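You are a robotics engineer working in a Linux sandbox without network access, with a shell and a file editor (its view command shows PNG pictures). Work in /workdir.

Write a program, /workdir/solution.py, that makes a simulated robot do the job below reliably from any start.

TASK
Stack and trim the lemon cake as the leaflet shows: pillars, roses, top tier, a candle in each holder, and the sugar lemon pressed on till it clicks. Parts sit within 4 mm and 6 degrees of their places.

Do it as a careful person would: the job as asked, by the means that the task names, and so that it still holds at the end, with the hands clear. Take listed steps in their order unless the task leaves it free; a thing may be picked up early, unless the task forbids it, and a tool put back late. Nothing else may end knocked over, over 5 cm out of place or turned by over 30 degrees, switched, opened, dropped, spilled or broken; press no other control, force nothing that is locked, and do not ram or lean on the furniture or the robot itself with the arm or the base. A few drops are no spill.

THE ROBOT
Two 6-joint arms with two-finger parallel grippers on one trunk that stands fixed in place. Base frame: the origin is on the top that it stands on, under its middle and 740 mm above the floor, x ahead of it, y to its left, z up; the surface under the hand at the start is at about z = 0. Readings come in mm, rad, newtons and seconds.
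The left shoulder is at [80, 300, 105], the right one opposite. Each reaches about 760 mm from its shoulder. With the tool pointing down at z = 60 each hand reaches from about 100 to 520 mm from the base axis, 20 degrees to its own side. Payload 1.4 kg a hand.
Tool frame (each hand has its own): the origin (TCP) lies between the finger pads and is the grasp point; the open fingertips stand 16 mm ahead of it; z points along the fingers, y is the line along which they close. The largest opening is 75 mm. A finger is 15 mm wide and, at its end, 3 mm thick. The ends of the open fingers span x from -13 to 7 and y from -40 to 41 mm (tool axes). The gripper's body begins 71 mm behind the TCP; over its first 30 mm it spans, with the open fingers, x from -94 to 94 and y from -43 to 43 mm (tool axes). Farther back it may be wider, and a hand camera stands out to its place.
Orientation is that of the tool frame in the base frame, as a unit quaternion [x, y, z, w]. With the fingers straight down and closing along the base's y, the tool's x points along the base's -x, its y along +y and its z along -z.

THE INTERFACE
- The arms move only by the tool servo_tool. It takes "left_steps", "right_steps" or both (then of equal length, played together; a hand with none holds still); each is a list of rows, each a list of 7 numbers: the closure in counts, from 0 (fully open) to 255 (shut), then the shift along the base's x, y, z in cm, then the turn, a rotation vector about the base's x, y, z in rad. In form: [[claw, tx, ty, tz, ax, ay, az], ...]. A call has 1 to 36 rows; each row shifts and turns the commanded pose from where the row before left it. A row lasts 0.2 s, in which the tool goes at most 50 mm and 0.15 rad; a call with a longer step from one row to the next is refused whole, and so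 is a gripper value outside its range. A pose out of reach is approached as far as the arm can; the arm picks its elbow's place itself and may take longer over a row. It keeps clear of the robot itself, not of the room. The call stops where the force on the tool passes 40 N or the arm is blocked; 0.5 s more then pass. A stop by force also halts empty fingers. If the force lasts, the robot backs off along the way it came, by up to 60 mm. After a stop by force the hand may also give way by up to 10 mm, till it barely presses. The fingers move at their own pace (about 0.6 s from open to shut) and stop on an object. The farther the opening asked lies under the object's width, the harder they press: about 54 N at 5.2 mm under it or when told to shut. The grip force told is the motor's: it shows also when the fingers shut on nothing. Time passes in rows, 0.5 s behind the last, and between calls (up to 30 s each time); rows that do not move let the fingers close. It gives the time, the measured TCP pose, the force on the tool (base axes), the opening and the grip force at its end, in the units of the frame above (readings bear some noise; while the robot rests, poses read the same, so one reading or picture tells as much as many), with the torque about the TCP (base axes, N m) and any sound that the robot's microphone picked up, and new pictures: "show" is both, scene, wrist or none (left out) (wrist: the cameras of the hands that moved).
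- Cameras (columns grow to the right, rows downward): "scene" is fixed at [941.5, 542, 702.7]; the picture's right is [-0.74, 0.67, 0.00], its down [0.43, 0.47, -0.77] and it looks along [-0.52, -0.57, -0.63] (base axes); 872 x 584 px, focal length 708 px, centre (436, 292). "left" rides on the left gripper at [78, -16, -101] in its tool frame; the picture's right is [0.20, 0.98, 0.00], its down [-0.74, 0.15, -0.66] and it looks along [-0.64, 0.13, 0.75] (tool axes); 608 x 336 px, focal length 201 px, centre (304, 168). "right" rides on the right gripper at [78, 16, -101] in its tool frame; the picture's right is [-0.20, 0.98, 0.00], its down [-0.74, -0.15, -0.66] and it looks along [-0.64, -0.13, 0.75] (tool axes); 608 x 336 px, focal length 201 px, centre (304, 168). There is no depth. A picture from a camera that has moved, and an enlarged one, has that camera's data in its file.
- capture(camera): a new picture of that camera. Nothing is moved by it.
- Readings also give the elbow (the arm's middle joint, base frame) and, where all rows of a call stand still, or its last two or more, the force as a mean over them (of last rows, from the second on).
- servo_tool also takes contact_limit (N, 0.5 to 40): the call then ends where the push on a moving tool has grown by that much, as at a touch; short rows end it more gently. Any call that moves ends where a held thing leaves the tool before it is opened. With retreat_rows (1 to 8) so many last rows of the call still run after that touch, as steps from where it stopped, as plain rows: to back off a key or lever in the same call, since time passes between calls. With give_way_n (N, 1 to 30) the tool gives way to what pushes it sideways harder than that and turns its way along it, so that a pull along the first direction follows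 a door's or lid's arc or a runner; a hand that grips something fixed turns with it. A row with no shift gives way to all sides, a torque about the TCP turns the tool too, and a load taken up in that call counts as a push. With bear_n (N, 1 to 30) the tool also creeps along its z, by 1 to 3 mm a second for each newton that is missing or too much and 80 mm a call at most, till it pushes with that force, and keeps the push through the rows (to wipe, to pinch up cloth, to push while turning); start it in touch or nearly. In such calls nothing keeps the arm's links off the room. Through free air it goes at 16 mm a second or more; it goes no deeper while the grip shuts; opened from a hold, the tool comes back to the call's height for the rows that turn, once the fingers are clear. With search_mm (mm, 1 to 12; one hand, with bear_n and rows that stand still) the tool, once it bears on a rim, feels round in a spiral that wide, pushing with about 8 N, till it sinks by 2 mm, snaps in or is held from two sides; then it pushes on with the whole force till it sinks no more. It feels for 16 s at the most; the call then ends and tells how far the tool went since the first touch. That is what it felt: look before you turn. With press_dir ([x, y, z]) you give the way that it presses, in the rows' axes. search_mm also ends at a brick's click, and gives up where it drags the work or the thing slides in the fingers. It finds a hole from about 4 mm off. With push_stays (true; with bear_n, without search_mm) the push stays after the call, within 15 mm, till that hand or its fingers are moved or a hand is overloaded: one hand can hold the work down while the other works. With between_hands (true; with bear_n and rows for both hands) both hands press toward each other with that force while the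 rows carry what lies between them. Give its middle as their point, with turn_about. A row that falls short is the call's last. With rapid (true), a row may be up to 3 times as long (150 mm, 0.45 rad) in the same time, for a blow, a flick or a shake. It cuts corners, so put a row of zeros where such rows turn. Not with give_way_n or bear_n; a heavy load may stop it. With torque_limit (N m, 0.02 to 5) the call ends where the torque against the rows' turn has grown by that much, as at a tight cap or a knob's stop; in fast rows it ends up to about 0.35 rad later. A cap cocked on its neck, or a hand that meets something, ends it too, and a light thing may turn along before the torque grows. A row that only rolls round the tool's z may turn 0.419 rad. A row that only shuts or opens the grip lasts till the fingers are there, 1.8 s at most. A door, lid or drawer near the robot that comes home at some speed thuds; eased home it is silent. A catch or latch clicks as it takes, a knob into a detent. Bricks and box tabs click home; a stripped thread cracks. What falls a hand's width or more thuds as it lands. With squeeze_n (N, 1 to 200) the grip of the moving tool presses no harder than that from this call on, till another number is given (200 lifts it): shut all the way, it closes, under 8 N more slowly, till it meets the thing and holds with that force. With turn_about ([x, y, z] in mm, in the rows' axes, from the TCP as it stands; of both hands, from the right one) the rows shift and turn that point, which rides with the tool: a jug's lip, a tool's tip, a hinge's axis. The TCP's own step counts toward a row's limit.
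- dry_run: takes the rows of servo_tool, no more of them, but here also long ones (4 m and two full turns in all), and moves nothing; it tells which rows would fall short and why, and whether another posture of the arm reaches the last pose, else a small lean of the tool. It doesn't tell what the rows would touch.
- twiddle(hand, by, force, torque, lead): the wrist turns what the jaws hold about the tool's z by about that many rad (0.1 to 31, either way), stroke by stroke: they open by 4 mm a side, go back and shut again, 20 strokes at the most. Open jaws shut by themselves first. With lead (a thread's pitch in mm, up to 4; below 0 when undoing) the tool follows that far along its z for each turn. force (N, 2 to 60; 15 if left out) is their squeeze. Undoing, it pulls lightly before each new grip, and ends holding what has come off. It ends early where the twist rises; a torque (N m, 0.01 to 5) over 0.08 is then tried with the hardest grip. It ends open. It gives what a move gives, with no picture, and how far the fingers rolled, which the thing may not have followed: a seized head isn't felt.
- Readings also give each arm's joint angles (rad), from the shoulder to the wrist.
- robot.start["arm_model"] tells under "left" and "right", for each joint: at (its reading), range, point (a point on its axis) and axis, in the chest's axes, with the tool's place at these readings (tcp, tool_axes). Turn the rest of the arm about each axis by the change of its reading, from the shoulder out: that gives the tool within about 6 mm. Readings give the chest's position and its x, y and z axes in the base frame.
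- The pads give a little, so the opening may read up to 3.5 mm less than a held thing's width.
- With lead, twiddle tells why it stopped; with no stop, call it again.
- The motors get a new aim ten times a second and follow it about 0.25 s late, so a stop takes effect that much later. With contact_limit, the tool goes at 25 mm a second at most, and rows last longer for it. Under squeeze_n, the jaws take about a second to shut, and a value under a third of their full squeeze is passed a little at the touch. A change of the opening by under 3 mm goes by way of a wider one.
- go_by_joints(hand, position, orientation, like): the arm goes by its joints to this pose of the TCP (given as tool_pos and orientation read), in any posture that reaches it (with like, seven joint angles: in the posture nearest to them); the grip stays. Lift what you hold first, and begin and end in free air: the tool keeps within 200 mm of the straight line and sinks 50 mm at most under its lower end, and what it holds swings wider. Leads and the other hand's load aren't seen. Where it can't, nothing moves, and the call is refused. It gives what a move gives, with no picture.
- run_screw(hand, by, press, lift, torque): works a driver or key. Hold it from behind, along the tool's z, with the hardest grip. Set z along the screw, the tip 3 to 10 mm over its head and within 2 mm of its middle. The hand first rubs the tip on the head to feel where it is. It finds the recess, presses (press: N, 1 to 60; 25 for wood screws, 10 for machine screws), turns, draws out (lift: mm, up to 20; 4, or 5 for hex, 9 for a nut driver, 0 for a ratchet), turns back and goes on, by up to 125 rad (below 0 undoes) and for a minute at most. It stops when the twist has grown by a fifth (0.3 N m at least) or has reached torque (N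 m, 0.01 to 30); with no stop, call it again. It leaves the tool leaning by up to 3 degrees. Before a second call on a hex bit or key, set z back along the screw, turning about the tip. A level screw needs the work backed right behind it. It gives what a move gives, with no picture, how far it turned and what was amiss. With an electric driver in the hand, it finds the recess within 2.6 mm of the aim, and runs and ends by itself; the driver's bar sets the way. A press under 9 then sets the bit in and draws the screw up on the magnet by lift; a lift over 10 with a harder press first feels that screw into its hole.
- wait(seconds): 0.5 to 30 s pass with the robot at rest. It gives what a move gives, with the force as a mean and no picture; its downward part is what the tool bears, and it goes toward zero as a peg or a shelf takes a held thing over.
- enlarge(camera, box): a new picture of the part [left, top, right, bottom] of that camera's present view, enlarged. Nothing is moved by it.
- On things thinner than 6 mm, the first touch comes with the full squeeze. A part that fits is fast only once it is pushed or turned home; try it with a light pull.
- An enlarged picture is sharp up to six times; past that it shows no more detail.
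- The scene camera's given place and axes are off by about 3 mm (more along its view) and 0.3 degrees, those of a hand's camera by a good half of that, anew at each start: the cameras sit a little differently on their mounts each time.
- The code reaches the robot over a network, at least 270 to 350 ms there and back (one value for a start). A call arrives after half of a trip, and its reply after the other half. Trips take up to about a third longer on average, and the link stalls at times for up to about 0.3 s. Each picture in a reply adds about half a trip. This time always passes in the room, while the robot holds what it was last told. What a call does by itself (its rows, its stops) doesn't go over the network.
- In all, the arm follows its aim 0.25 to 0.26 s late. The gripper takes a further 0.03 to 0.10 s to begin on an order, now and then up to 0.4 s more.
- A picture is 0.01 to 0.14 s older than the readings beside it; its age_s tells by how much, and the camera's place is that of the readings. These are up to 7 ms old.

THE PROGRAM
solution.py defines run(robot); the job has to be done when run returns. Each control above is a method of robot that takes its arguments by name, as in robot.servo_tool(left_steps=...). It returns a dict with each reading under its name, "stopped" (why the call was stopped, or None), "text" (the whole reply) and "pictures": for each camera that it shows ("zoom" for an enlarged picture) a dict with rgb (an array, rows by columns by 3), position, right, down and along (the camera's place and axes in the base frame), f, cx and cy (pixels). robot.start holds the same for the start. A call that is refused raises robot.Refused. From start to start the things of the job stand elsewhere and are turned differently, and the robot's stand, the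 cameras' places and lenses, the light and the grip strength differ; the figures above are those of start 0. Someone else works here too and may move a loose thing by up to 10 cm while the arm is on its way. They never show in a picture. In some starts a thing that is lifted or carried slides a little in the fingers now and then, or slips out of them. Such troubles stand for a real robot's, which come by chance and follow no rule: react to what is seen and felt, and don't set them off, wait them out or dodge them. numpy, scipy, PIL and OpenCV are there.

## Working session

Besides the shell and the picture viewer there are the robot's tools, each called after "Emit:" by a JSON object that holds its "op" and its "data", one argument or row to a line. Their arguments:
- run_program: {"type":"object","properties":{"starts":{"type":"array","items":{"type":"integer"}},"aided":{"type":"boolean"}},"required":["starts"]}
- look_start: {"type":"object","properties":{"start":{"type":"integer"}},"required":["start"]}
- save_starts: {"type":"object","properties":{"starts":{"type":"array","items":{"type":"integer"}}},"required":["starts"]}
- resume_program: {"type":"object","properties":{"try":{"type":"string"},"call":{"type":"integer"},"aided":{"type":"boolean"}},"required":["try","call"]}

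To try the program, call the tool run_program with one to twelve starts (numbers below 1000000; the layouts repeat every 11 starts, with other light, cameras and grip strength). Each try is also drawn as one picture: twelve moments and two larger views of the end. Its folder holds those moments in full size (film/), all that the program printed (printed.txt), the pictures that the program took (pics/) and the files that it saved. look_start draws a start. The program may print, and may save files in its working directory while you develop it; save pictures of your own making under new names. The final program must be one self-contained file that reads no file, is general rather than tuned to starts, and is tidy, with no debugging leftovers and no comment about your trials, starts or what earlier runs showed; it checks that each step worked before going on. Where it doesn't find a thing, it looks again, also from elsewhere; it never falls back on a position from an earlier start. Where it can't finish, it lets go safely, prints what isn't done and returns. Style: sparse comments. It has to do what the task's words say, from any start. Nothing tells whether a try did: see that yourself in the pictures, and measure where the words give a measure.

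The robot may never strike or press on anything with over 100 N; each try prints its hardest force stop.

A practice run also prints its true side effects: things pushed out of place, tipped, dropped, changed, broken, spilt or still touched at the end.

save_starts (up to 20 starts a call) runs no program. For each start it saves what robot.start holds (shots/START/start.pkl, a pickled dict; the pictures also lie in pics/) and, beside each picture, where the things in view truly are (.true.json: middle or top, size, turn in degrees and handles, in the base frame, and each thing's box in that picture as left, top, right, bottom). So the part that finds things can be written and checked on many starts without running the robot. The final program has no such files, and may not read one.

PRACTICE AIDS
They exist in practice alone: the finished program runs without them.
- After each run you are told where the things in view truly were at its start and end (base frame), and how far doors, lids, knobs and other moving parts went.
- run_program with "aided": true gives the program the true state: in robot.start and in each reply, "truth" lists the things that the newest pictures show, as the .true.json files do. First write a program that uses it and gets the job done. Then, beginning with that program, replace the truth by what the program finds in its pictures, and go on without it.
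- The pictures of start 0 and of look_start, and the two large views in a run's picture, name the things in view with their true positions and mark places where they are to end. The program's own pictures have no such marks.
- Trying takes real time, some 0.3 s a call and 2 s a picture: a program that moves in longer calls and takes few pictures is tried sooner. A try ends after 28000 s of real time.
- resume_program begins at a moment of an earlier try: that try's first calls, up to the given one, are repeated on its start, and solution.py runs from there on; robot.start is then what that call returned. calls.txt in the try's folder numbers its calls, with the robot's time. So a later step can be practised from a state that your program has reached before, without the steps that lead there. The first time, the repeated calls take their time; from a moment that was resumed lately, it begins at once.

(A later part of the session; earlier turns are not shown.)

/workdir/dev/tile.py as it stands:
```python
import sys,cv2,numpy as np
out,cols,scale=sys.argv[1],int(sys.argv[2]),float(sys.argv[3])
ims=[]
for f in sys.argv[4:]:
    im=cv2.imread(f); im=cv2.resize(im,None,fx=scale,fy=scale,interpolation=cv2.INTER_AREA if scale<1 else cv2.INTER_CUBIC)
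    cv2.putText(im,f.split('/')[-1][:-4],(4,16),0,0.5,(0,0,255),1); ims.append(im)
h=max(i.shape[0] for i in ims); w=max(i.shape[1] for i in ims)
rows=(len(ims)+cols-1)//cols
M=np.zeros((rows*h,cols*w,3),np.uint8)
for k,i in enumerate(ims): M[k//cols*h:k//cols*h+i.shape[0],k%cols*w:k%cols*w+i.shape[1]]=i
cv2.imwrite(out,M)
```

View /workdir/v/a.png

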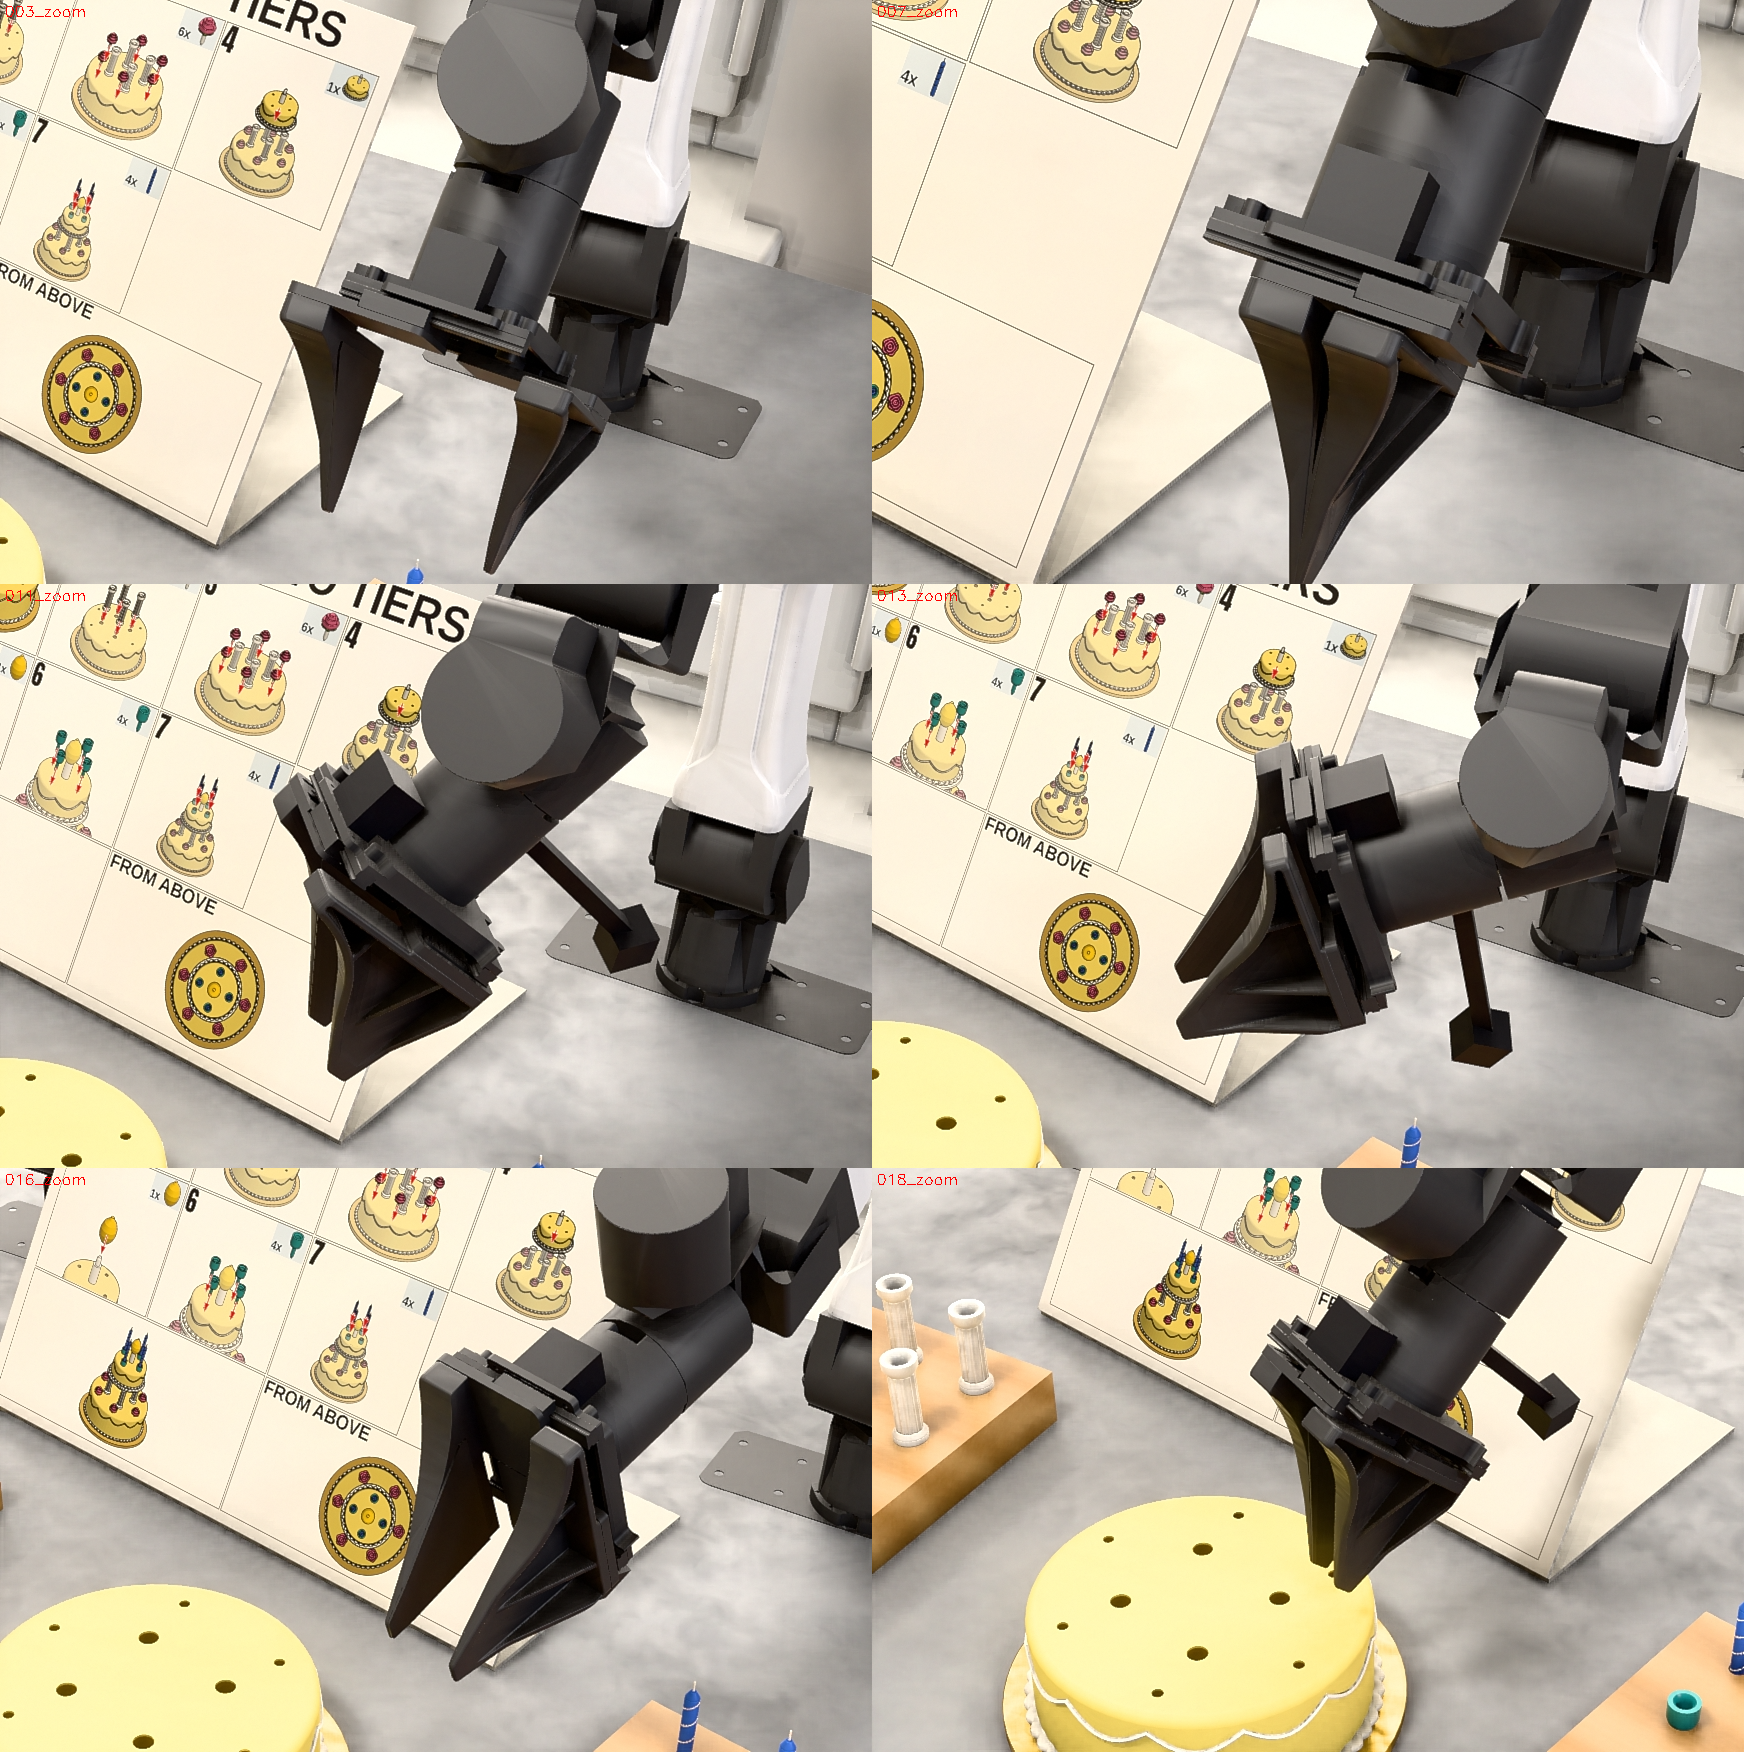

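View /workdir/v/b.png

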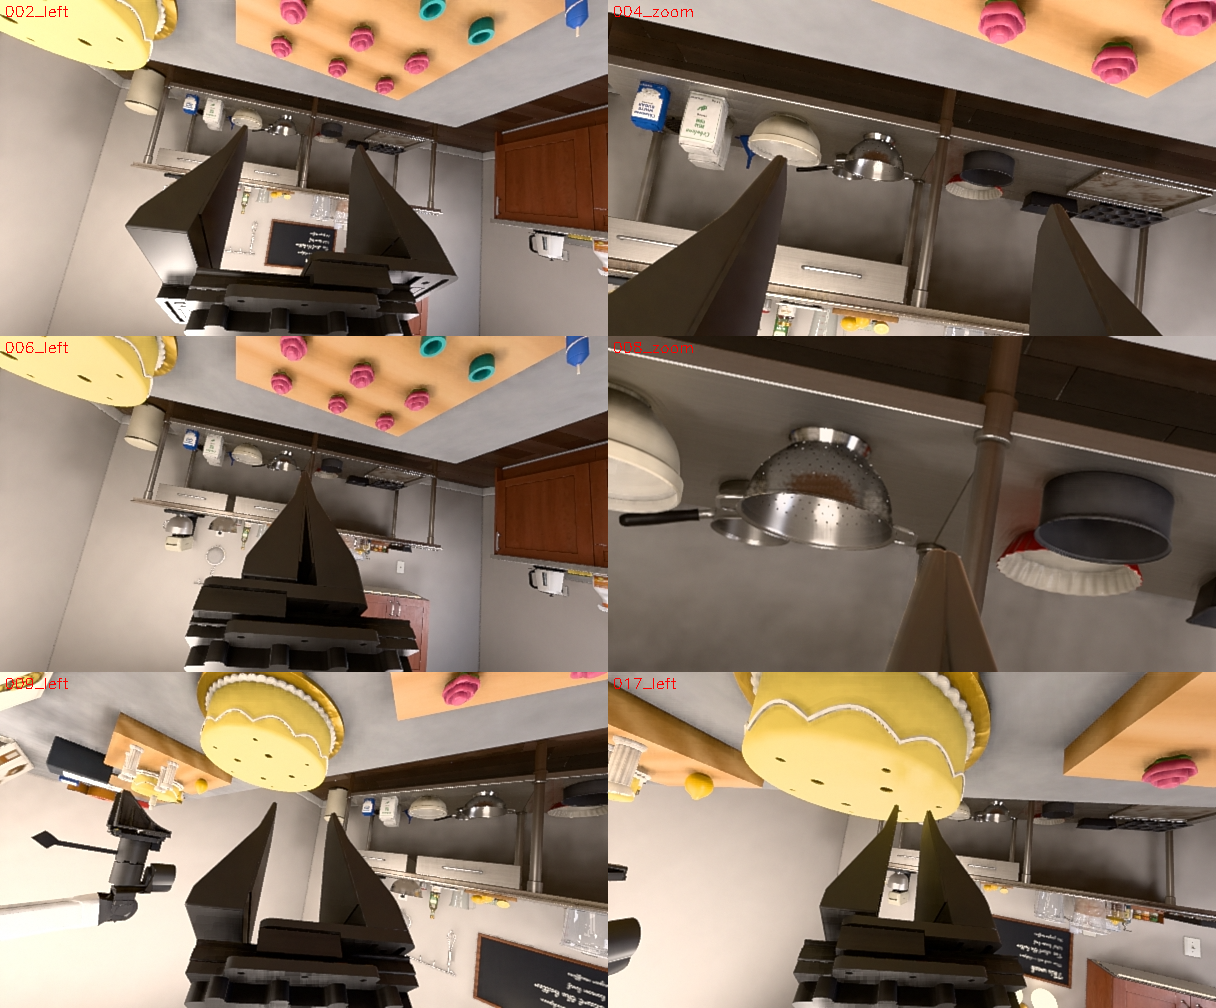

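```bash
cd /workdir
cat > dev/kin0.py <<'E'
import pickle,numpy as np
from scipy.spatial.transform import Rotation as Ro
def fk(m,q):
    R=np.eye(3);t=np.zeros(3); pts=[];ax=[]
    for i in range(7):
        a=np.array(m['axis'][i]);p=np.array(m['point'][i])
        pts.append(R@p+t); ax.append(R@a)
        if a.any():
            Ri=Ro.from_rotvec(a/np.linalg.norm(a)*(q[i]-m['at'][i])).as_matrix()
            t=t+R@(p-Ri@p);R=R@Ri
    return R@np.array(m['tcp'])+t,R@np.array(m['tool_axes']).T,np.array(pts),np.array(ax)
np.set_printoptions(precision=3,suppress=True)
for s in (0,1,2,5):
  S=pickle.load(open(f'shots/{s}/start.pkl','rb'))
  for h in ('left','right'):
    m=S['arm_model'][h]
    p,R,pts,ax=fk(m,[0,0,0,np.pi/2,np.pi/2,np.pi/2,0])
    print(s,h,p,R.ravel(),S['chest position'])
    if s==0: print(pts,ax)
m=pickle.load(open('shots/1/start.pkl','rb'))['arm_model']['left']
for q,p in [([-0.449, 0.094, 0.0, 1.515, 1.524, 1.574, -0.45],[280.7, 428.0, 177.4]),([-0.098, -0.141, 0.0, 1.904, 0.6, 1.504, -0.072],[431.1, 328.3, 176.8]),([-0.159, -0.059, 0.0, 2.028, 0.408, 0.503, -0.742],[450-18.6,226.7,177])]:
    print(fk(m,q)[0]+[0,0,105]-p)
E
python3 dev/kin0.py
```

```text
0 left [280.977 300.013  83.675] [-1. -0. -0. -0.  1. -0.  0. -0. -1.] [0.2, -0.0, 105.1]
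[[ 60.    300.    -40.9  ]
 [ 80.001 299.943   0.   ]
 [ 80.001 299.943   0.   ]
 [ 79.994 299.94  264.027]
 [325.003 299.943 323.999]
 [364.47  300.017 250.01 ]
 [325.021 299.979 214.686]] [[ 0.  0. -1.]
 [-0.  1.  0.]
 [ 0.  0.  0.]
 [-0.  1.  0.]
 [-0.  1. -0.]
 [ 1.  0. -0.]
 [ 0.  0.  1.]]
0 right [ 280.968 -300.004   83.744] [-1.  0.  0.  0.  1. -0. -0. -0. -1.] [0.2, -0.0, 105.1]
[[  60.    -300.     -40.9  ]
 [  80.    -300.022    0.   ]
 [  80.    -300.022    0.   ]
 [  79.996 -300.023  264.015]
 [ 324.973 -299.96   324.064]
 [ 364.498 -299.989  250.06 ]
 [ 324.997 -300.015  214.728]] [[ 0.  0.  1.]
 [ 0.  1.  0.]
 [ 0.  0.  0.]
 [ 0.  1.  0.]
 [ 0.  1. -0.]
 [-1.  0. -0.]
 [ 0. -0. -1.]]
1 left [281.036 300.023  83.786] [-1. -0. -0. -0.  1. -0.  0. -0. -1.] [-0.1, 0.2, 105.0]
1 right [ 280.974 -300.018   83.767] [-1. -0.  0. -0.  1.  0. -0.  0. -1.] [-0.1, 0.2, 105.0]
2 left [281.068 299.996  83.676] [-1. -0. -0. -0.  1. -0. -0. -0. -1.] [-0.1, -0.0, 105.0]
2 right [ 281.043 -300.02    83.745] [-1.  0.  0.  0.  1.  0. -0.  0. -1.] [-0.1, -0.0, 105.0]
5 left [280.939 299.971  83.775] [-1. -0.  0. -0.  1.  0. -0.  0. -1.] [-0.2, -0.2, 105.0]
5 right [ 280.957 -300.061   83.753] [-1.  0.  0.  0.  1. -0. -0.  0. -1.] [-0.2, -0.2, 105.0]
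[-0.08   0.124  0.548]
[ 0.18   0.239 -0.018]
[-0.176 -0.198 -0.596]
```

```bash
cd /workdir
cat > dev/lib.py <<'E'
import numpy as np, cv2, pickle
from scipy.spatial.transform import Rotation as Ro
np.set_printoptions(precision=2,suppress=True,linewidth=200)
BASE={'left':np.array([60.,300.,0.]),'right':np.array([60.,-300.,0.])}
def rz(a):
    c,s=np.cos(a),np.sin(a); return np.array([[c,-s,0],[s,c,0],[0,0,1.]])
def tool(yaw,pitch):
    return (Ro.from_euler('z',yaw,degrees=True)*Ro.from_euler('y',180-pitch,degrees=True)).as_matrix()
def ik(hand,p,R):
    """returns joints and margins (stretch mm, angle rad)"""
    C=p-166.3*R[:,2]-44*R[:,0]-BASE[hand]
    az=np.arctan2(C[1],C[0]); Q=rz(-az)@R
    side=np.arcsin(Q[1,2]); th=np.arctan2(Q[0,2],-Q[2,2])
    r=np.hypot(C[0],C[1])-74*np.sin(th)-20; h=C[2]+74*np.cos(th)-105
    d=np.hypot(r,h); L1,L2=264.,252.24
    dd=min(d,L1+L2-1e-6)
    q2=np.arctan2(r,h)-np.arccos(np.clip((L1*L1+dd*dd-L2*L2)/(2*L1*dd),-1,1))
    q3=np.pi-np.arccos(np.clip((L1*L1+L2*L2-dd*dd)/(2*L1*L2),-1,1))+0.2402
    q4=np.pi-th-q2-q3
    x0=np.array([-np.cos(th),0,-np.sin(th)])
    roll=np.arctan2(np.cross(x0,Q[:,0])@Q[:,2],x0@Q[:,0])
    m=min(q2+1.536,3.054-q3,1.536-abs(q4),1.536-abs(side),2.059-abs(roll))
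    return np.array([az,q2,q3,q4,side,roll]),L1+L2-d,m
def proj(c,p):
    d=np.asarray(p,float)-c['position']; z=d@c['along']
    return np.stack([c['cx']+c['f']*(d@c['right'])/z,c['cy']+c['f']*(d@c['down'])/z],-1)
def ray(c,u,v):
    return c['along']+c['right']*(u-c['cx'])/c['f']+c['down']*(v-c['cy'])/c['f']
def onz(c,u,v,z):
    d=ray(c,u,v); return c['position']+d*(z-c['position'][2])/d[2]
def claw(w): return float(np.clip(255*(1-w/75.),0,255))
class Arm:
    def __init__(s,robot,hand,r=None):
        s.robot,s.hand=robot,hand; s.take(r or robot.start); s.c=0 if s.width>70 else claw(s.width)
        if s.r[hand+'_finger_force']>3: s.c=255
    def take(s,r):
        s.r=r; h=s.hand
        s.p=np.array(r[h+'_tool_pos'],float); s.R=Ro.from_quat(r[h+'_orientation']).as_matrix(); s.width=r[h+'_grip_width']; s.F=np.array(r[h+'_ft_force'])
        return r
    def rows(s,rows,**k):
        r=s.robot.servo_tool(**{s.hand+'_steps':[[float(x) for x in row] for row in rows]},**k)
        if 'out of reach' in r['text'] or r['stopped']: print('   !!',r['stopped'],[l for l in r['text'].split('\n') if 'reach' in l])
        return s.take(r)
    def go(s,p,R=None,w=None,v=25,**k):
        if w is not None: s.c=claw(w)
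        R=s.R if R is None else R
        d=np.array(p)-s.p; a=Ro.from_matrix(R@s.R.T).as_rotvec()
        n=min(36,int(max(np.linalg.norm(d)/v,np.linalg.norm(a)/0.1))+1)
        return s.rows([[s.c,*(d/n/10),*(a/n)]]*n,**k)
    def shift(s,d,v=10,**k):
        d=np.array(d,float); n=min(36,int(np.linalg.norm(d)/v)+1)
        return s.rows([[s.c,*(d/n/10),0,0,0]]*n,**k)
    def grip(s,w,**k):
        s.c=claw(w); return s.rows([[s.c,0,0,0,0,0,0]],**k)
def zoomat(robot,name,c,p,w):
    u,v=proj(c,p); H,W=c['rgb'].shape[:2]; h=w*H/W
    u=np.clip(u,w,W-w); v=np.clip(v,h,H-h)
    return robot.enlarge(camera=name,box=[int(u-w),int(v-h),int(u+w),int(v+h)])['pictures']['zoom']
E
cat > dev/mk.sh <<'E'
#!/bin/bash
cd /workdir; cat dev/lib.py "$@" > solution.py
E
chmod +x dev/mk.sh
cat > dev/t.py <<'E'
import sys; sys.path.insert(0,'dev')
from lib import *
print(ik('left',np.array([450-18.6,226.7,177]),tool(-60,70)))
S=pickle.load(open('shots/1/start.pkl','rb')); c=S['pictures']['scene']
for p in ([380,330,250],):
  p=np.array(p,float); v=p-c['position']; v/=np.linalg.norm(v)
  e1=np.cross(v,[0,0,1]); e1/=np.linalg.norm(e1); e2=np.cross(v,e1)
  for name in ('y+','y-','x+','x-'):
    for a in range(0,360,30):
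        z=np.cos(np.radians(a))*e1+np.sin(np.radians(a))*e2
        w=v*(1 if name[1]=='+' else -1)
        R=np.array([np.cross(w,z),w,z]).T if name[0]=='y' else np.array([w,np.cross(z,w),z]).T
        q,m1,m2=ik('left',p,R)
        if m1>5 and m2>0.05: print(name,a,q,m1,m2,z)
E
python3 dev/t.py
```

```text
(array([ 0.16, -0.06,  2.03,  0.4 , -1.07,  0.73]), np.float64(193.44376604212908), np.float64(0.4627503954106795))
y+ 90 [ 0.21 -0.26  1.7   1.14  0.05 -1.64] 130.8523917704319 0.3974997001727554 [ 0.52  0.15 -0.84]
y+ 120 [ 0.52 -0.16  1.75  1.11 -0.63 -1.33] 140.61949034867848 0.425874250804785 [ 0.59 -0.35 -0.73]
y+ 150 [ 0.63  0.16  1.66  1.4  -1.13 -0.84] 125.37690515943405 0.13738330531114706 [ 0.51 -0.75 -0.42]
y- 60 [-0.35  0.14  1.43  1.46  0.75  0.82] 88.52968089481186 0.07189798485176602 [ 0.3   0.61 -0.73]
y- 90 [-0.15 -0.17  1.62  1.17  0.23  1.19] 117.4407488784114 0.3696294290397213 [ 0.52  0.15 -0.84]
y- 120 [ 0.21 -0.27  1.71  1.1  -0.48  1.5 ] 133.44247810076155 0.4398705104291818 [ 0.59 -0.35 -0.73]
x+ 90 [ 0.06 -0.06  1.43  1.22  0.13 -0.2 ] 88.85942273199004 0.31842226196359413 [ 0.52  0.15 -0.84]
x+ 120 [ 0.36 -0.07  1.51  1.17 -0.56  0.07] 100.69141992178254 0.37001909915925246 [ 0.59 -0.35 -0.73]
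x+ 150 [ 0.55  0.17  1.43  1.44 -1.13  0.53] 89.29969158739021 0.09134517734374481 [ 0.51 -0.75 -0.42]
```

```bash
cd /workdir; cat > dev/t.py <<'E'
import sys; sys.path.insert(0,'dev')
from lib import *
from scipy.optimize import least_squares
S=pickle.load(open('shots/1/start.pkl','rb')); c=S['pictures']['scene']
a,b=onz(c,309,230,0),onz(c,510,329,0); print(a,b,np.linalg.norm(a-b))
e=(b-a)/np.linalg.norm(b-a); n=np.array([-e[1],e[0],0])
r=least_squares(lambda x:np.r_[proj(c,a+n*x[0]+[0,0,x[1]])-[361,57],proj(c,b+n*x[0]+[0,0,x[1]])-[583,131]],[100,200]); print(r.x,r.fun,a+n*r.x[0],b+n*r.x[0])
E
python3 dev/t.py
cat > dev/e2.py <<'E'
def run(robot):
    A=Arm(robot,'left'); B=Arm(robot,'right'); sc=robot.start['pictures']['scene']
    p=np.array([380.,330,250]); v=p-sc['position']; v/=np.linalg.norm(v)
    e1=np.cross(v,[0,0,1]); e1/=np.linalg.norm(e1); z=np.cross(v,e1)
    A.go([300,420,150],tool(10,15))
    log=[]
    for R in (np.array([np.cross(-v,z),-v,z]).T,np.array([v,np.cross(z,v),z]).T):
        A.go(p,R,w=20); r=A.go(p,R,show='wrist')
        z1=zoomat(robot,'scene',sc,p-70*z,150); z2=zoomat(robot,'scene',sc,p-25*z,80)
        log.append((r,[z1,z2]))
    for P,yaw,pitch in [((480,110,150),-25,30),((500,70,130),-30,45),((540,50,130),-30,45),((540,50,130),-60,50),((500,70,130),10,45),((500,70,230),-30,45)]:
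        A.go(P,tool(yaw,pitch)); r=A.go(P,tool(yaw,pitch),show='wrist')
        log.append((r,[zoomat(robot,'left',r['pictures']['left'],[501,70,66],130),zoomat(robot,'scene',sc,P,80)]))
    A.go([400,330,200],tool(0,30))
    B.go([430,-260,190],tool(10,30),w=20)
    for P,yaw,pitch in [((440,0,170),35,35),((500,70,150),40,50),((500,70,150),10,55)]:
        B.go(P,tool(yaw,pitch)); r=B.go(P,tool(yaw,pitch),show='wrist')
        log.append((r,[zoomat(robot,'right',r['pictures']['right'],[501,70,66],130),zoomat(robot,'scene',sc,P,80)]))
    pickle.dump(log,open('log.pkl','wb'))
E
dev/mk.sh dev/e2.py
```

```text
[ 263.58 -235.61    0.  ] [314.86 175.82   0.  ] 414.61742676764493
[149.21 255.81] [-0.29  0.97  0.23 -0.82] [ 115.51 -217.16    0.  ] [166.79 194.28   0.  ]
```

Emit:
{"op": "run_program", "data": {
  "starts": [1]
}}

```text
start 1: the program ran to its end; ended at 61 s after 47 calls; force stops 0; side effects: ck leaflet is still touched; picture: runs/005_start1/film.png
truly, at the start (base frame, mm): bottom cake tier middle [501.0, 70.0, 33.0], turned 79.0 degrees; cake pillar middle [448.0, -232.0, 49.0], turned 92.0 degrees; cake pillar middle [446.0, -177.0, 49.0], turned 92.0 degrees; cake pillar middle [388.0, -234.0, 49.0], turned 92.0 degrees; cake pillar middle [386.0, -179.0, 49.0], turned 92.0 degrees; sugar rose middle [514.0, 294.0, 25.0], turned 81.0 degrees; sugar rose middle [525.0, 363.0, 25.0], turned 81.0 degrees; sugar rose middle [537.0, 432.0, 25.0], turned 81.0 degrees; sugar rose middle [465.0, 302.0, 25.0], turned 81.0 degrees; sugar rose middle [476.0, 371.0, 25.0], turned 81.0 degrees; sugar rose middle [487.0, 440.0, 25.0], turned 81.0 degrees; top cake tier middle [461.0, -337.0, 82.0], turned 92.0 degrees; candle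 holder middle [410.0, 299.0, 22.0], turned 81.0 degrees; cake candle middle [361.0, 307.0, 38.0], turned 81.0 degrees; candle holder middle [419.0, 353.0, 22.0], turned 81.0 degrees; cake candle middle [370.0, 361.0, 38.0], turned 81.0 degrees
truly, at the end (base frame, mm): bottom cake tier middle [501.0, 70.0, 33.0], turned 79.0 degrees; cake pillar middle [448.0, -232.0, 49.0], turned 92.0 degrees; cake pillar middle [446.0, -177.0, 49.0], turned 92.0 degrees; cake pillar middle [388.0, -234.0, 49.0], turned 92.0 degrees; cake pillar middle [386.0, -179.0, 49.0], turned 92.0 degrees; sugar rose middle [514.0, 294.0, 25.0], turned 81.0 degrees; sugar rose middle [525.0, 363.0, 25.0], turned 81.0 degrees; sugar rose middle [537.0, 432.0, 25.0], turned 81.0 degrees; sugar rose middle [465.0, 302.0, 25.0], turned 81.0 degrees; sugar rose middle [476.0, 371.0, 25.0], turned 81.0 degrees; sugar rose middle [487.0, 440.0, 25.0], turned 81.0 degrees; top cake tier middle [461.0, -337.0, 82.0], turned 92.0 degrees; candle holder middle [410.0, 299.0, 22.0], turned 81.0 degrees; cake candle middle [361.0, 307.0, 38.0], turned 81.0 degrees; candle holder middle [419.0, 353.0, 22.0], turned 81.0 degrees; cake candle middle [370.0, 361.0, 38.0], turned 81.0 degrees
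```

```bash
cd /workdir; R=$(ls -d runs/* | tail -1); cat $R/printed.txt; ls $R $R/pics/*.png | tr '\n' ' '; python3 dev/tile.py v/a.png 2 1 $(ls $R/pics/*zoom.png | head -4)
```

```text
runs/005_start1/pics/000_left.png runs/005_start1/pics/000_right.png runs/005_start1/pics/000_scene.png runs/005_start1/pics/004_left.png runs/005_start1/pics/005_zoom.png runs/005_start1/pics/006_zoom.png runs/005_start1/pics/009_left.png runs/005_start1/pics/010_zoom.png runs/005_start1/pics/011_zoom.png runs/005_start1/pics/014_left.png runs/005_start1/pics/015_zoom.png runs/005_start1/pics/016_zoom.png runs/005_start1/pics/018_left.png runs/005_start1/pics/019_zoom.png runs/005_start1/pics/021_zoom.png runs/005_start1/pics/023_left.png runs/005_start1/pics/024_zoom.png runs/005_start1/pics/025_zoom.png runs/005_start1/pics/028_left.png runs/005_start1/pics/029_zoom.png runs/005_start1/pics/030_zoom.png runs/005_start1/pics/033_left.png runs/005_start1/pics/034_zoom.png runs/005_start1/pics/035_zoom.png runs/005_start1/pics/037_left.png runs/005_start1/pics/039_zoom.png runs/005_start1/pics/040_zoom.png runs/005_start1/pics/045_right.png runs/005_start1/pics/046_zoom.png runs/005_start1/pics/047_zoom.png runs/005_start1/pics/050_right.png runs/005_start1/pics/051_zoom.png runs/005_start1/pics/052_zoom.png runs/005_start1/pics/055_right.png runs/005_start1/pics/056_zoom.png runs/005_start1/pics/057_zoom.png  runs/005_start1: calls.txt film film.png log.pkl pics printed.txt solution.py 
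```

View /workdir/v/a.png

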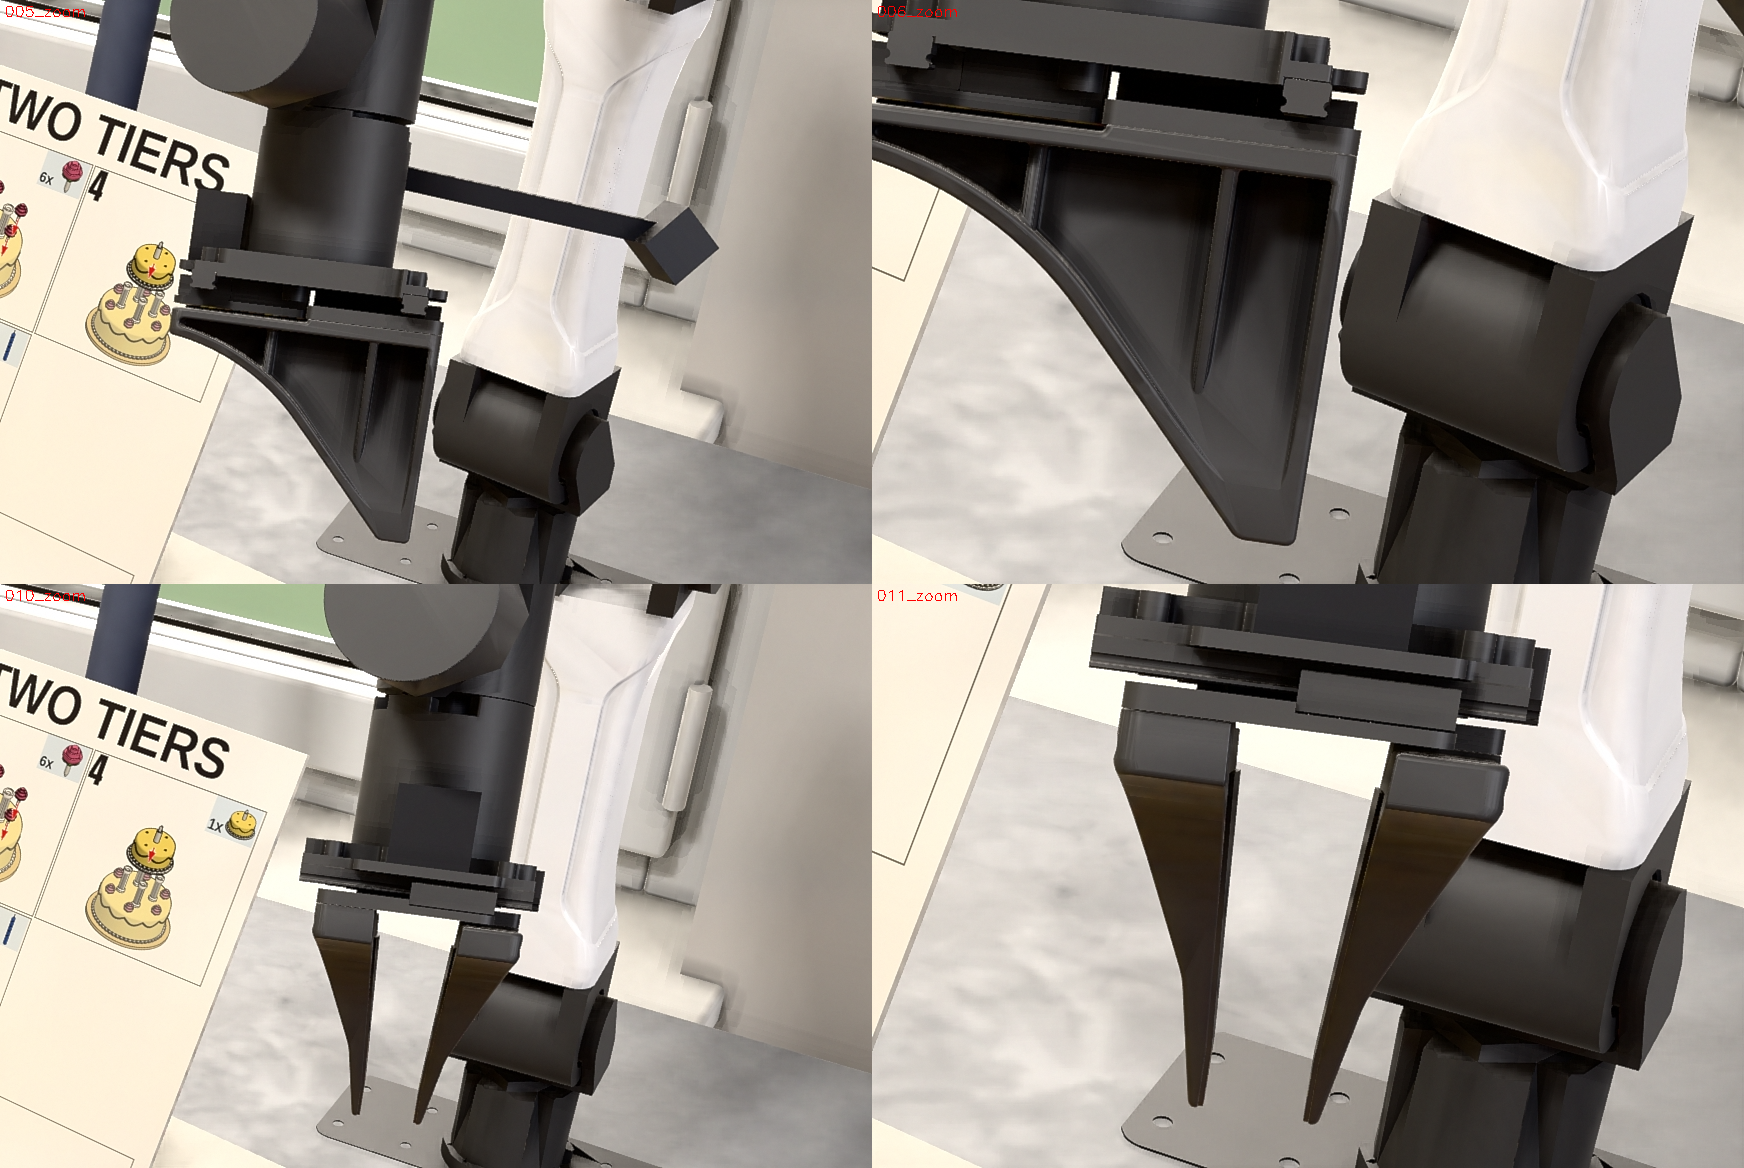

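```bash
cd /workdir
cat > dev/t.py <<'E'
import sys; sys.path.insert(0,'dev')
from lib import *
from scipy.optimize import least_squares
log=pickle.load(open('runs/005_start1/log.pkl','rb'))
def holes(C,yaw):
    a=np.radians(yaw+np.r_[45+90*np.arange(4),60*np.arange(6)]); r=np.r_[[40]*4,[70]*6]
    return np.c_[C[0]+r*np.cos(a),C[1]+r*np.sin(a),np.full(10,66.)]
H=holes((501,70),79)
ims=[]
for r,(z,s) in log[2:]:
    im=z['rgb'][:,:,::-1].copy()
    for u,v in proj(z,H): cv2.circle(im,(int(u),int(v)),3,(0,0,255),1)
    ims.append(im)
cv2.imwrite('v/a.png',np.vstack([np.hstack(ims[i:i+3]) for i in (0,3,6)]))
E
python3 dev/t.py
```

```text
(no output)
```

View /workdir/v/a.png

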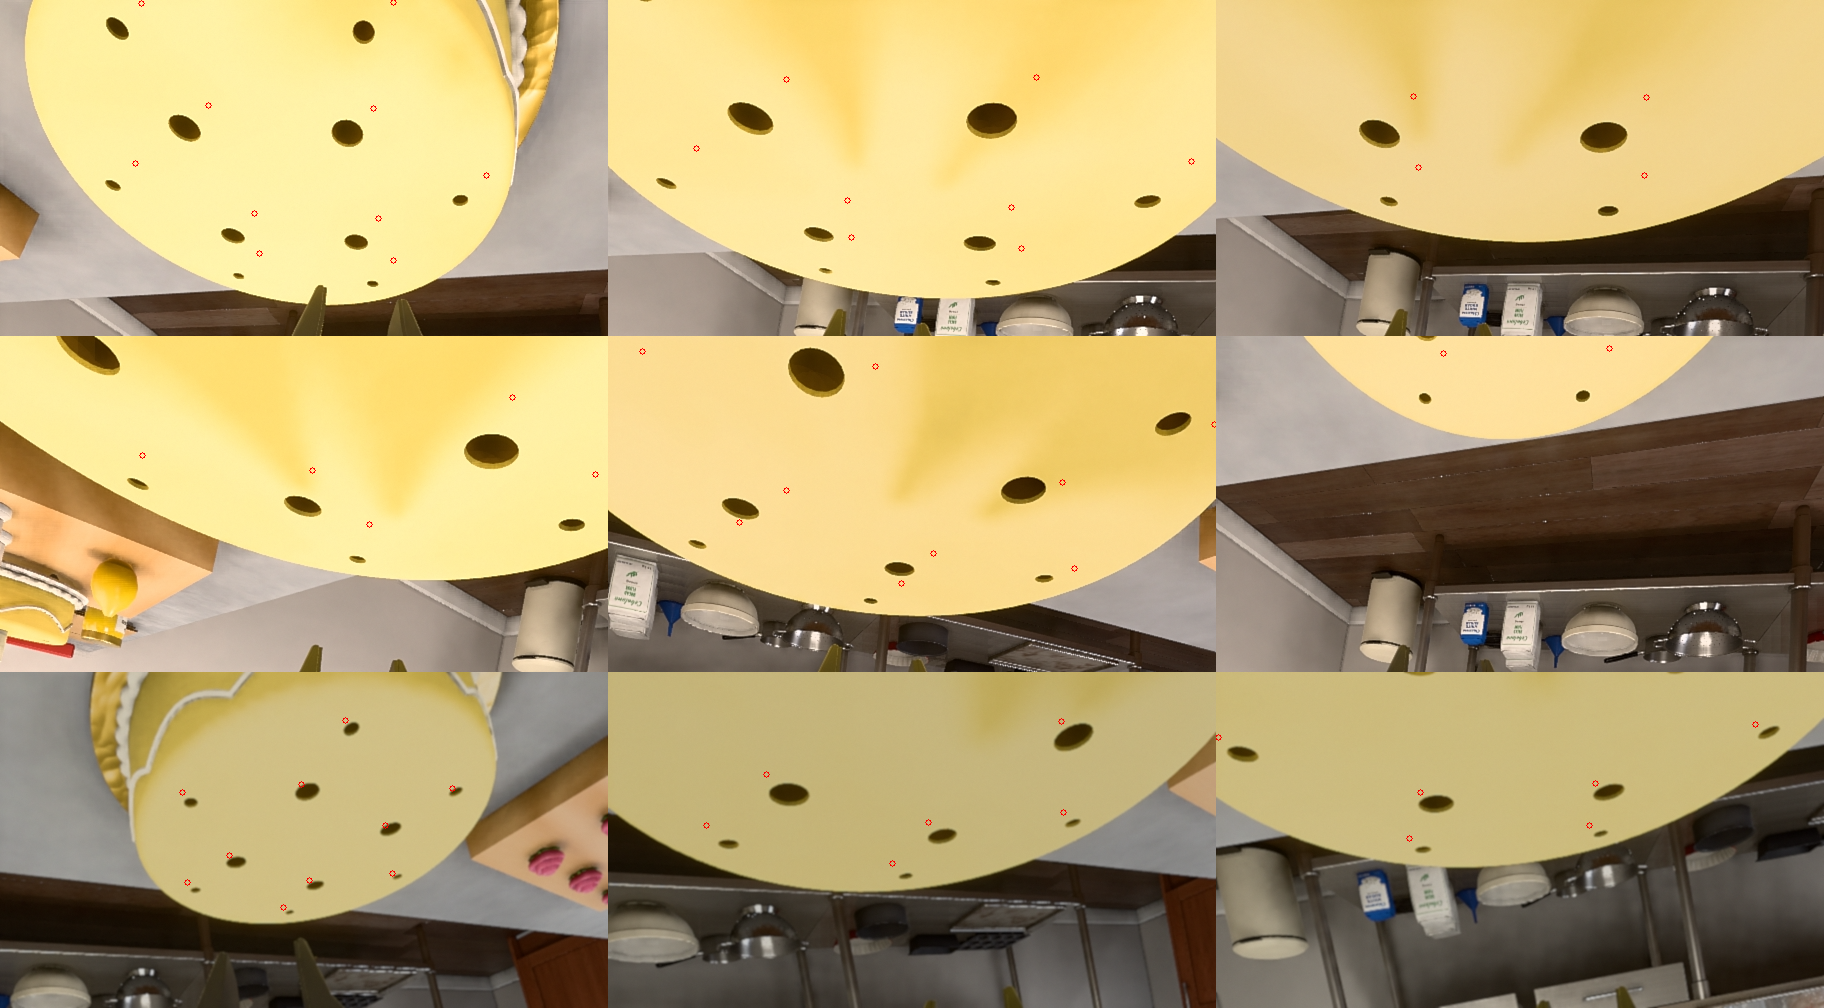

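```bash
cd /workdir; cat > dev/t.py <<'E'
import sys; sys.path.insert(0,'dev')
from lib import *
from scipy.optimize import least_squares
log=pickle.load(open('runs/005_start1/log.pkl','rb'))
def holes(C,yaw):
    a=np.radians(yaw+np.r_[45+90*np.arange(4),60*np.arange(6)]); r=np.r_[[40]*4,[70]*6]
    return np.c_[C[0]+r*np.cos(a),C[1]+r*np.sin(a),np.full(10,66.)]
H=holes((501,70),79)
def blobs(im):
    g=im[:,:,0].astype(np.float32); bg=cv2.morphologyEx(g,cv2.MORPH_CLOSE,np.ones((71,71),np.uint8))
    m=(g<0.8*bg).astype(np.uint8); n,l,st,ce=cv2.connectedComponentsWithStats(m); out=[]
    f=im.astype(float); yel=(f[...,2]<0.75*f[...,0])&(f[...,1]>0.75*f[...,0])
    for i in range(1,n):
        if st[i,4]<12: continue
        x,y,w,h,_=st[i]
        if x==0 or y==0 or x+w==g.shape[1] or y+h==g.shape[0]: continue
        ring=cv2.dilate((l==i).astype(np.uint8),np.ones((7,7)))>0; ring&=l!=i
        if yel[ring].mean()>0.9: out.append(ce[i]+.5)
    return np.array(out)
def moved(c,x,p):
    D=Ro.from_rotvec(x[3:]).as_matrix(); d=dict(c); d['position']=p+D@(c['position']-p)+x[:3]
    for k in('right','down','along'): d[k]=D@c[k]
    return d
for k,(r,(z,s)) in enumerate(log[2:]):
    hand='left' if k<6 else 'right'
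    B=blobs(z['rgb']); U=proj(z,H); p=np.array(r[hand+'_tool_pos']); R=Ro.from_quat(r[hand+'_orientation']).as_matrix()
    if len(B)<4: continue
    best=max(((sum(np.linalg.norm((U+b-u)[:,None]-B,axis=2).min(0)<18),tuple(b-u)) for b in B for u in U if np.linalg.norm(b-u)<80))
    D=np.linalg.norm((U+best[1])[:,None]-B,axis=2); j=D.argmin(0); ok=D.min(0)<22
    f=least_squares(lambda x:(proj(moved(z,x,p),H[j[ok]])-B[ok]).ravel(),np.zeros(6))
    x=f.x; q0=ik(hand,p,R)[0]; q1=ik(hand,p+x[:3],Ro.from_rotvec(x[3:]).as_matrix()@R)[0]
    sd=np.sqrt(np.diag(np.linalg.inv(f.jac.T@f.jac)))*0.3
    print(hand,ok.sum(),'rms %.2f'%np.sqrt(np.mean(f.fun**2)),x[:3],np.degrees(x[3:]),'sd',sd[:3],'dq',np.degrees(q1-q0),'q',q0,r[hand+'_ft_force'])
E
python3 dev/t.py
```

```text
left 10 rms 0.11 [ 1.46  7.34 -6.34] [1.15 3.2  1.01] sd [0.11 0.12 0.14] dq [ 0.99  3.11 -4.14  4.42 -0.21 -0.13] q [-0.43  0.44  1.23  0.95 -0.01  0.01] [-1.4, 1.7, -1.5]
left 8 rms 0.15 [  3.23   7.24 -10.49] [1.47 3.33 0.88] sd [0.09 0.07 0.06] dq [ 0.99  2.85 -3.43  4.21 -0.2  -0.04] q [-0.47  0.33  1.58  0.44 -0.03  0.03] [1.1, -1.6, 0.0]
left 4 rms 0.07 [ 3.37  7.16 -9.8 ] [1.46 3.46 0.78] sd [0.2  0.14 0.12] dq [ 0.93  3.34 -4.89  5.3  -0.28 -0.06] q [-0.47  0.51  1.3   0.53 -0.04  0.04] [-2.0, 0.8, -0.8]
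left 3 rms 0.00 [ 2.13  3.49 -8.93] [1.24 3.63 0.65] sd [0.3  0.34 0.23] dq [ 0.43  3.44 -5.17  5.43  0.06 -0.27] q [-0.36  0.56  1.28  0.57 -0.51  0.49] [-3.3, 1.6, -1.5]
left 7 rms 0.13 [ 3.77 10.08 -8.15] [1.69 3.02 0.76] sd [0.08 0.13 0.09] dq [ 1.38  2.66 -3.47  4.07 -0.58  0.41] q [-0.6   0.46  1.36  0.7   0.52 -0.61] [-3.1, 2.4, -1.0]
right 10 rms 0.07 [-0.81 -5.22 -1.12] [ 0.75  0.88 -0.54] sd [0.21 0.21 0.25] dq [-0.84 -0.82  1.35 -0.29  1.11  0.4 ] q [ 0.68  0.45  1.16  0.92 -0.04  0.05] [-3.0, -2.3, -2.1]
right 6 rms 0.08 [ 0.31 -6.19 -3.  ] [ 0.53  1.24 -0.22] sd [0.17 0.16 0.1 ] dq [-0.91 -0.47  1.06  0.02  1.3   0.48] q [0.7  0.6  1.17 0.49 0.   0.  ] [0.5, 0.3, 1.3]
right 6 rms 0.06 [ 0.34 -5.31 -3.04] [0.84 0.72 0.16] sd [0.15 0.25 0.1 ] dq [-0.8  -1.12  2.24 -1.13  1.44  0.22] q [ 0.82  0.63  1.14  0.53 -0.51  0.41] [-0.3, -0.8, 0.0]
```

```bash
cd /workdir
cat > dev/leaf.py <<'E'
import sys,json; sys.path.insert(0,'dev')
from lib import *
from scipy.optimize import minimize
def sheet(x,y,a,U,V):
    e=np.array([-np.sin(a),np.cos(a),0]); n=np.array([-np.cos(a)*.503,-np.sin(a)*.503,.864])
    return np.array([x,y,0])+U[...,None]*e+V[...,None]*n
def samp(c,P,im):
    uv=(proj(c,P)-.5).astype(np.float32); return cv2.remap(im,uv[...,0],uv[...,1],cv2.INTER_LINEAR)
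c=json.load(open('runs/003_start1/pics/001_zoom.json')); c={k:np.array(v) if isinstance(v,list) else v for k,v in c.items()}
im=cv2.imread('runs/003_start1/pics/001_zoom.png')
x0=(289.2,-29.9,np.radians(-7.1))
U,V=np.meshgrid(np.arange(-230,230.),np.arange(320,-20.,-1))
T=samp(c,sheet(*x0,U,V),im); cv2.imwrite('v/a.png',T)
U,V=np.meshgrid(np.arange(-204,205.,4),np.arange(290,4.,-4))
T=samp(c,sheet(*x0,U,V),cv2.GaussianBlur(im,(0,0),3)).astype(float)
def feat(I):
    I=I.astype(float); y=np.clip(((I[...,2]+I[...,1])/2-I[...,0])/(I.max(-1)+20)-.2,0,1); return (y-y.mean()).ravel()
tf=feat(T); tf/=np.linalg.norm(tf)
out={}
for s in range(20):
    S=pickle.load(open(f'shots/{s}/start.pkl','rb')); c=S['pictures']['scene']; im=cv2.GaussianBlur(c['rgb'][...,::-1],(0,0),1.2)
    cake=json.load(open(f'shots/{s}/pics/000_scene.true.json'))['things'][0]['centre']
    def sc(x):
        f=feat(samp(c,sheet(x[0],x[1],np.radians(x[2]),U,V),im)); return -f@tf/(np.linalg.norm(f)+1e-6)
    b=min(((sc((x,y,a)),(x,y,a)) for x in range(200,360,12) for y in range(-140,140,12) for a in range(-24,25,6)))
    r=minimize(sc,b[1],method='Nelder-Mead',options=dict(initial_simplex=np.array(b[1])+np.r_[np.zeros((1,3)),np.eye(3)*4]))
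    print(s,s%11,r.x,round(r.fun,2),cake[:2])
E
python3 dev/leaf.py
```

```text
0 0 [266.97 -34.3    0.47] -0.96 [467.0, -14.0]
1 1 [289.   -30.06  -7.18] -0.99 [501.0, 70.0]
2 2 [248.53  20.67   0.71] -0.94 [397.0, 141.0]
3 3 [259.35 -12.12   2.79] -0.73 [474.0, -37.0]
4 4 [266.29   9.64   3.51] -0.9 [489.0, -43.0]
5 5 [272.34 -12.89   6.39] -0.93 [487.0, -89.0]
6 6 [274.37 -33.07  -4.61] -0.98 [446.0, -28.0]
7 7 [281.85  24.65   2.1 ] -0.72 [491.0, -42.0]
8 8 [294.93   6.53   6.86] -0.69 [466.0, -78.0]
9 9 [270.19  17.42   3.59] -0.72 [475.0, -15.0]
10 10 [256.31 -16.92   0.01] -0.78 [408.0, 66.0]
11 0 [263.44  -6.78  -0.86] -0.67 [467.0, -14.0]
12 1 [296.55 -22.98  -7.59] -0.97 [501.0, 70.0]
13 2 [245.64  17.73   2.02] -0.99 [397.0, 141.0]
14 3 [260.62 -14.02   4.25] -0.97 [474.0, -37.0]
15 4 [265.8   17.88   3.68] -0.67 [489.0, -43.0]
16 5 [284.86   6.69   5.66] -0.96 [487.0, -89.0]
17 6 [270.82 -30.77  -3.48] -0.97 [446.0, -28.0]
18 7 [297.15  25.29   2.02] -0.73 [491.0, -42.0]
19 8 [289.54  -5.08   8.63] -0.97 [466.0, -78.0]
```

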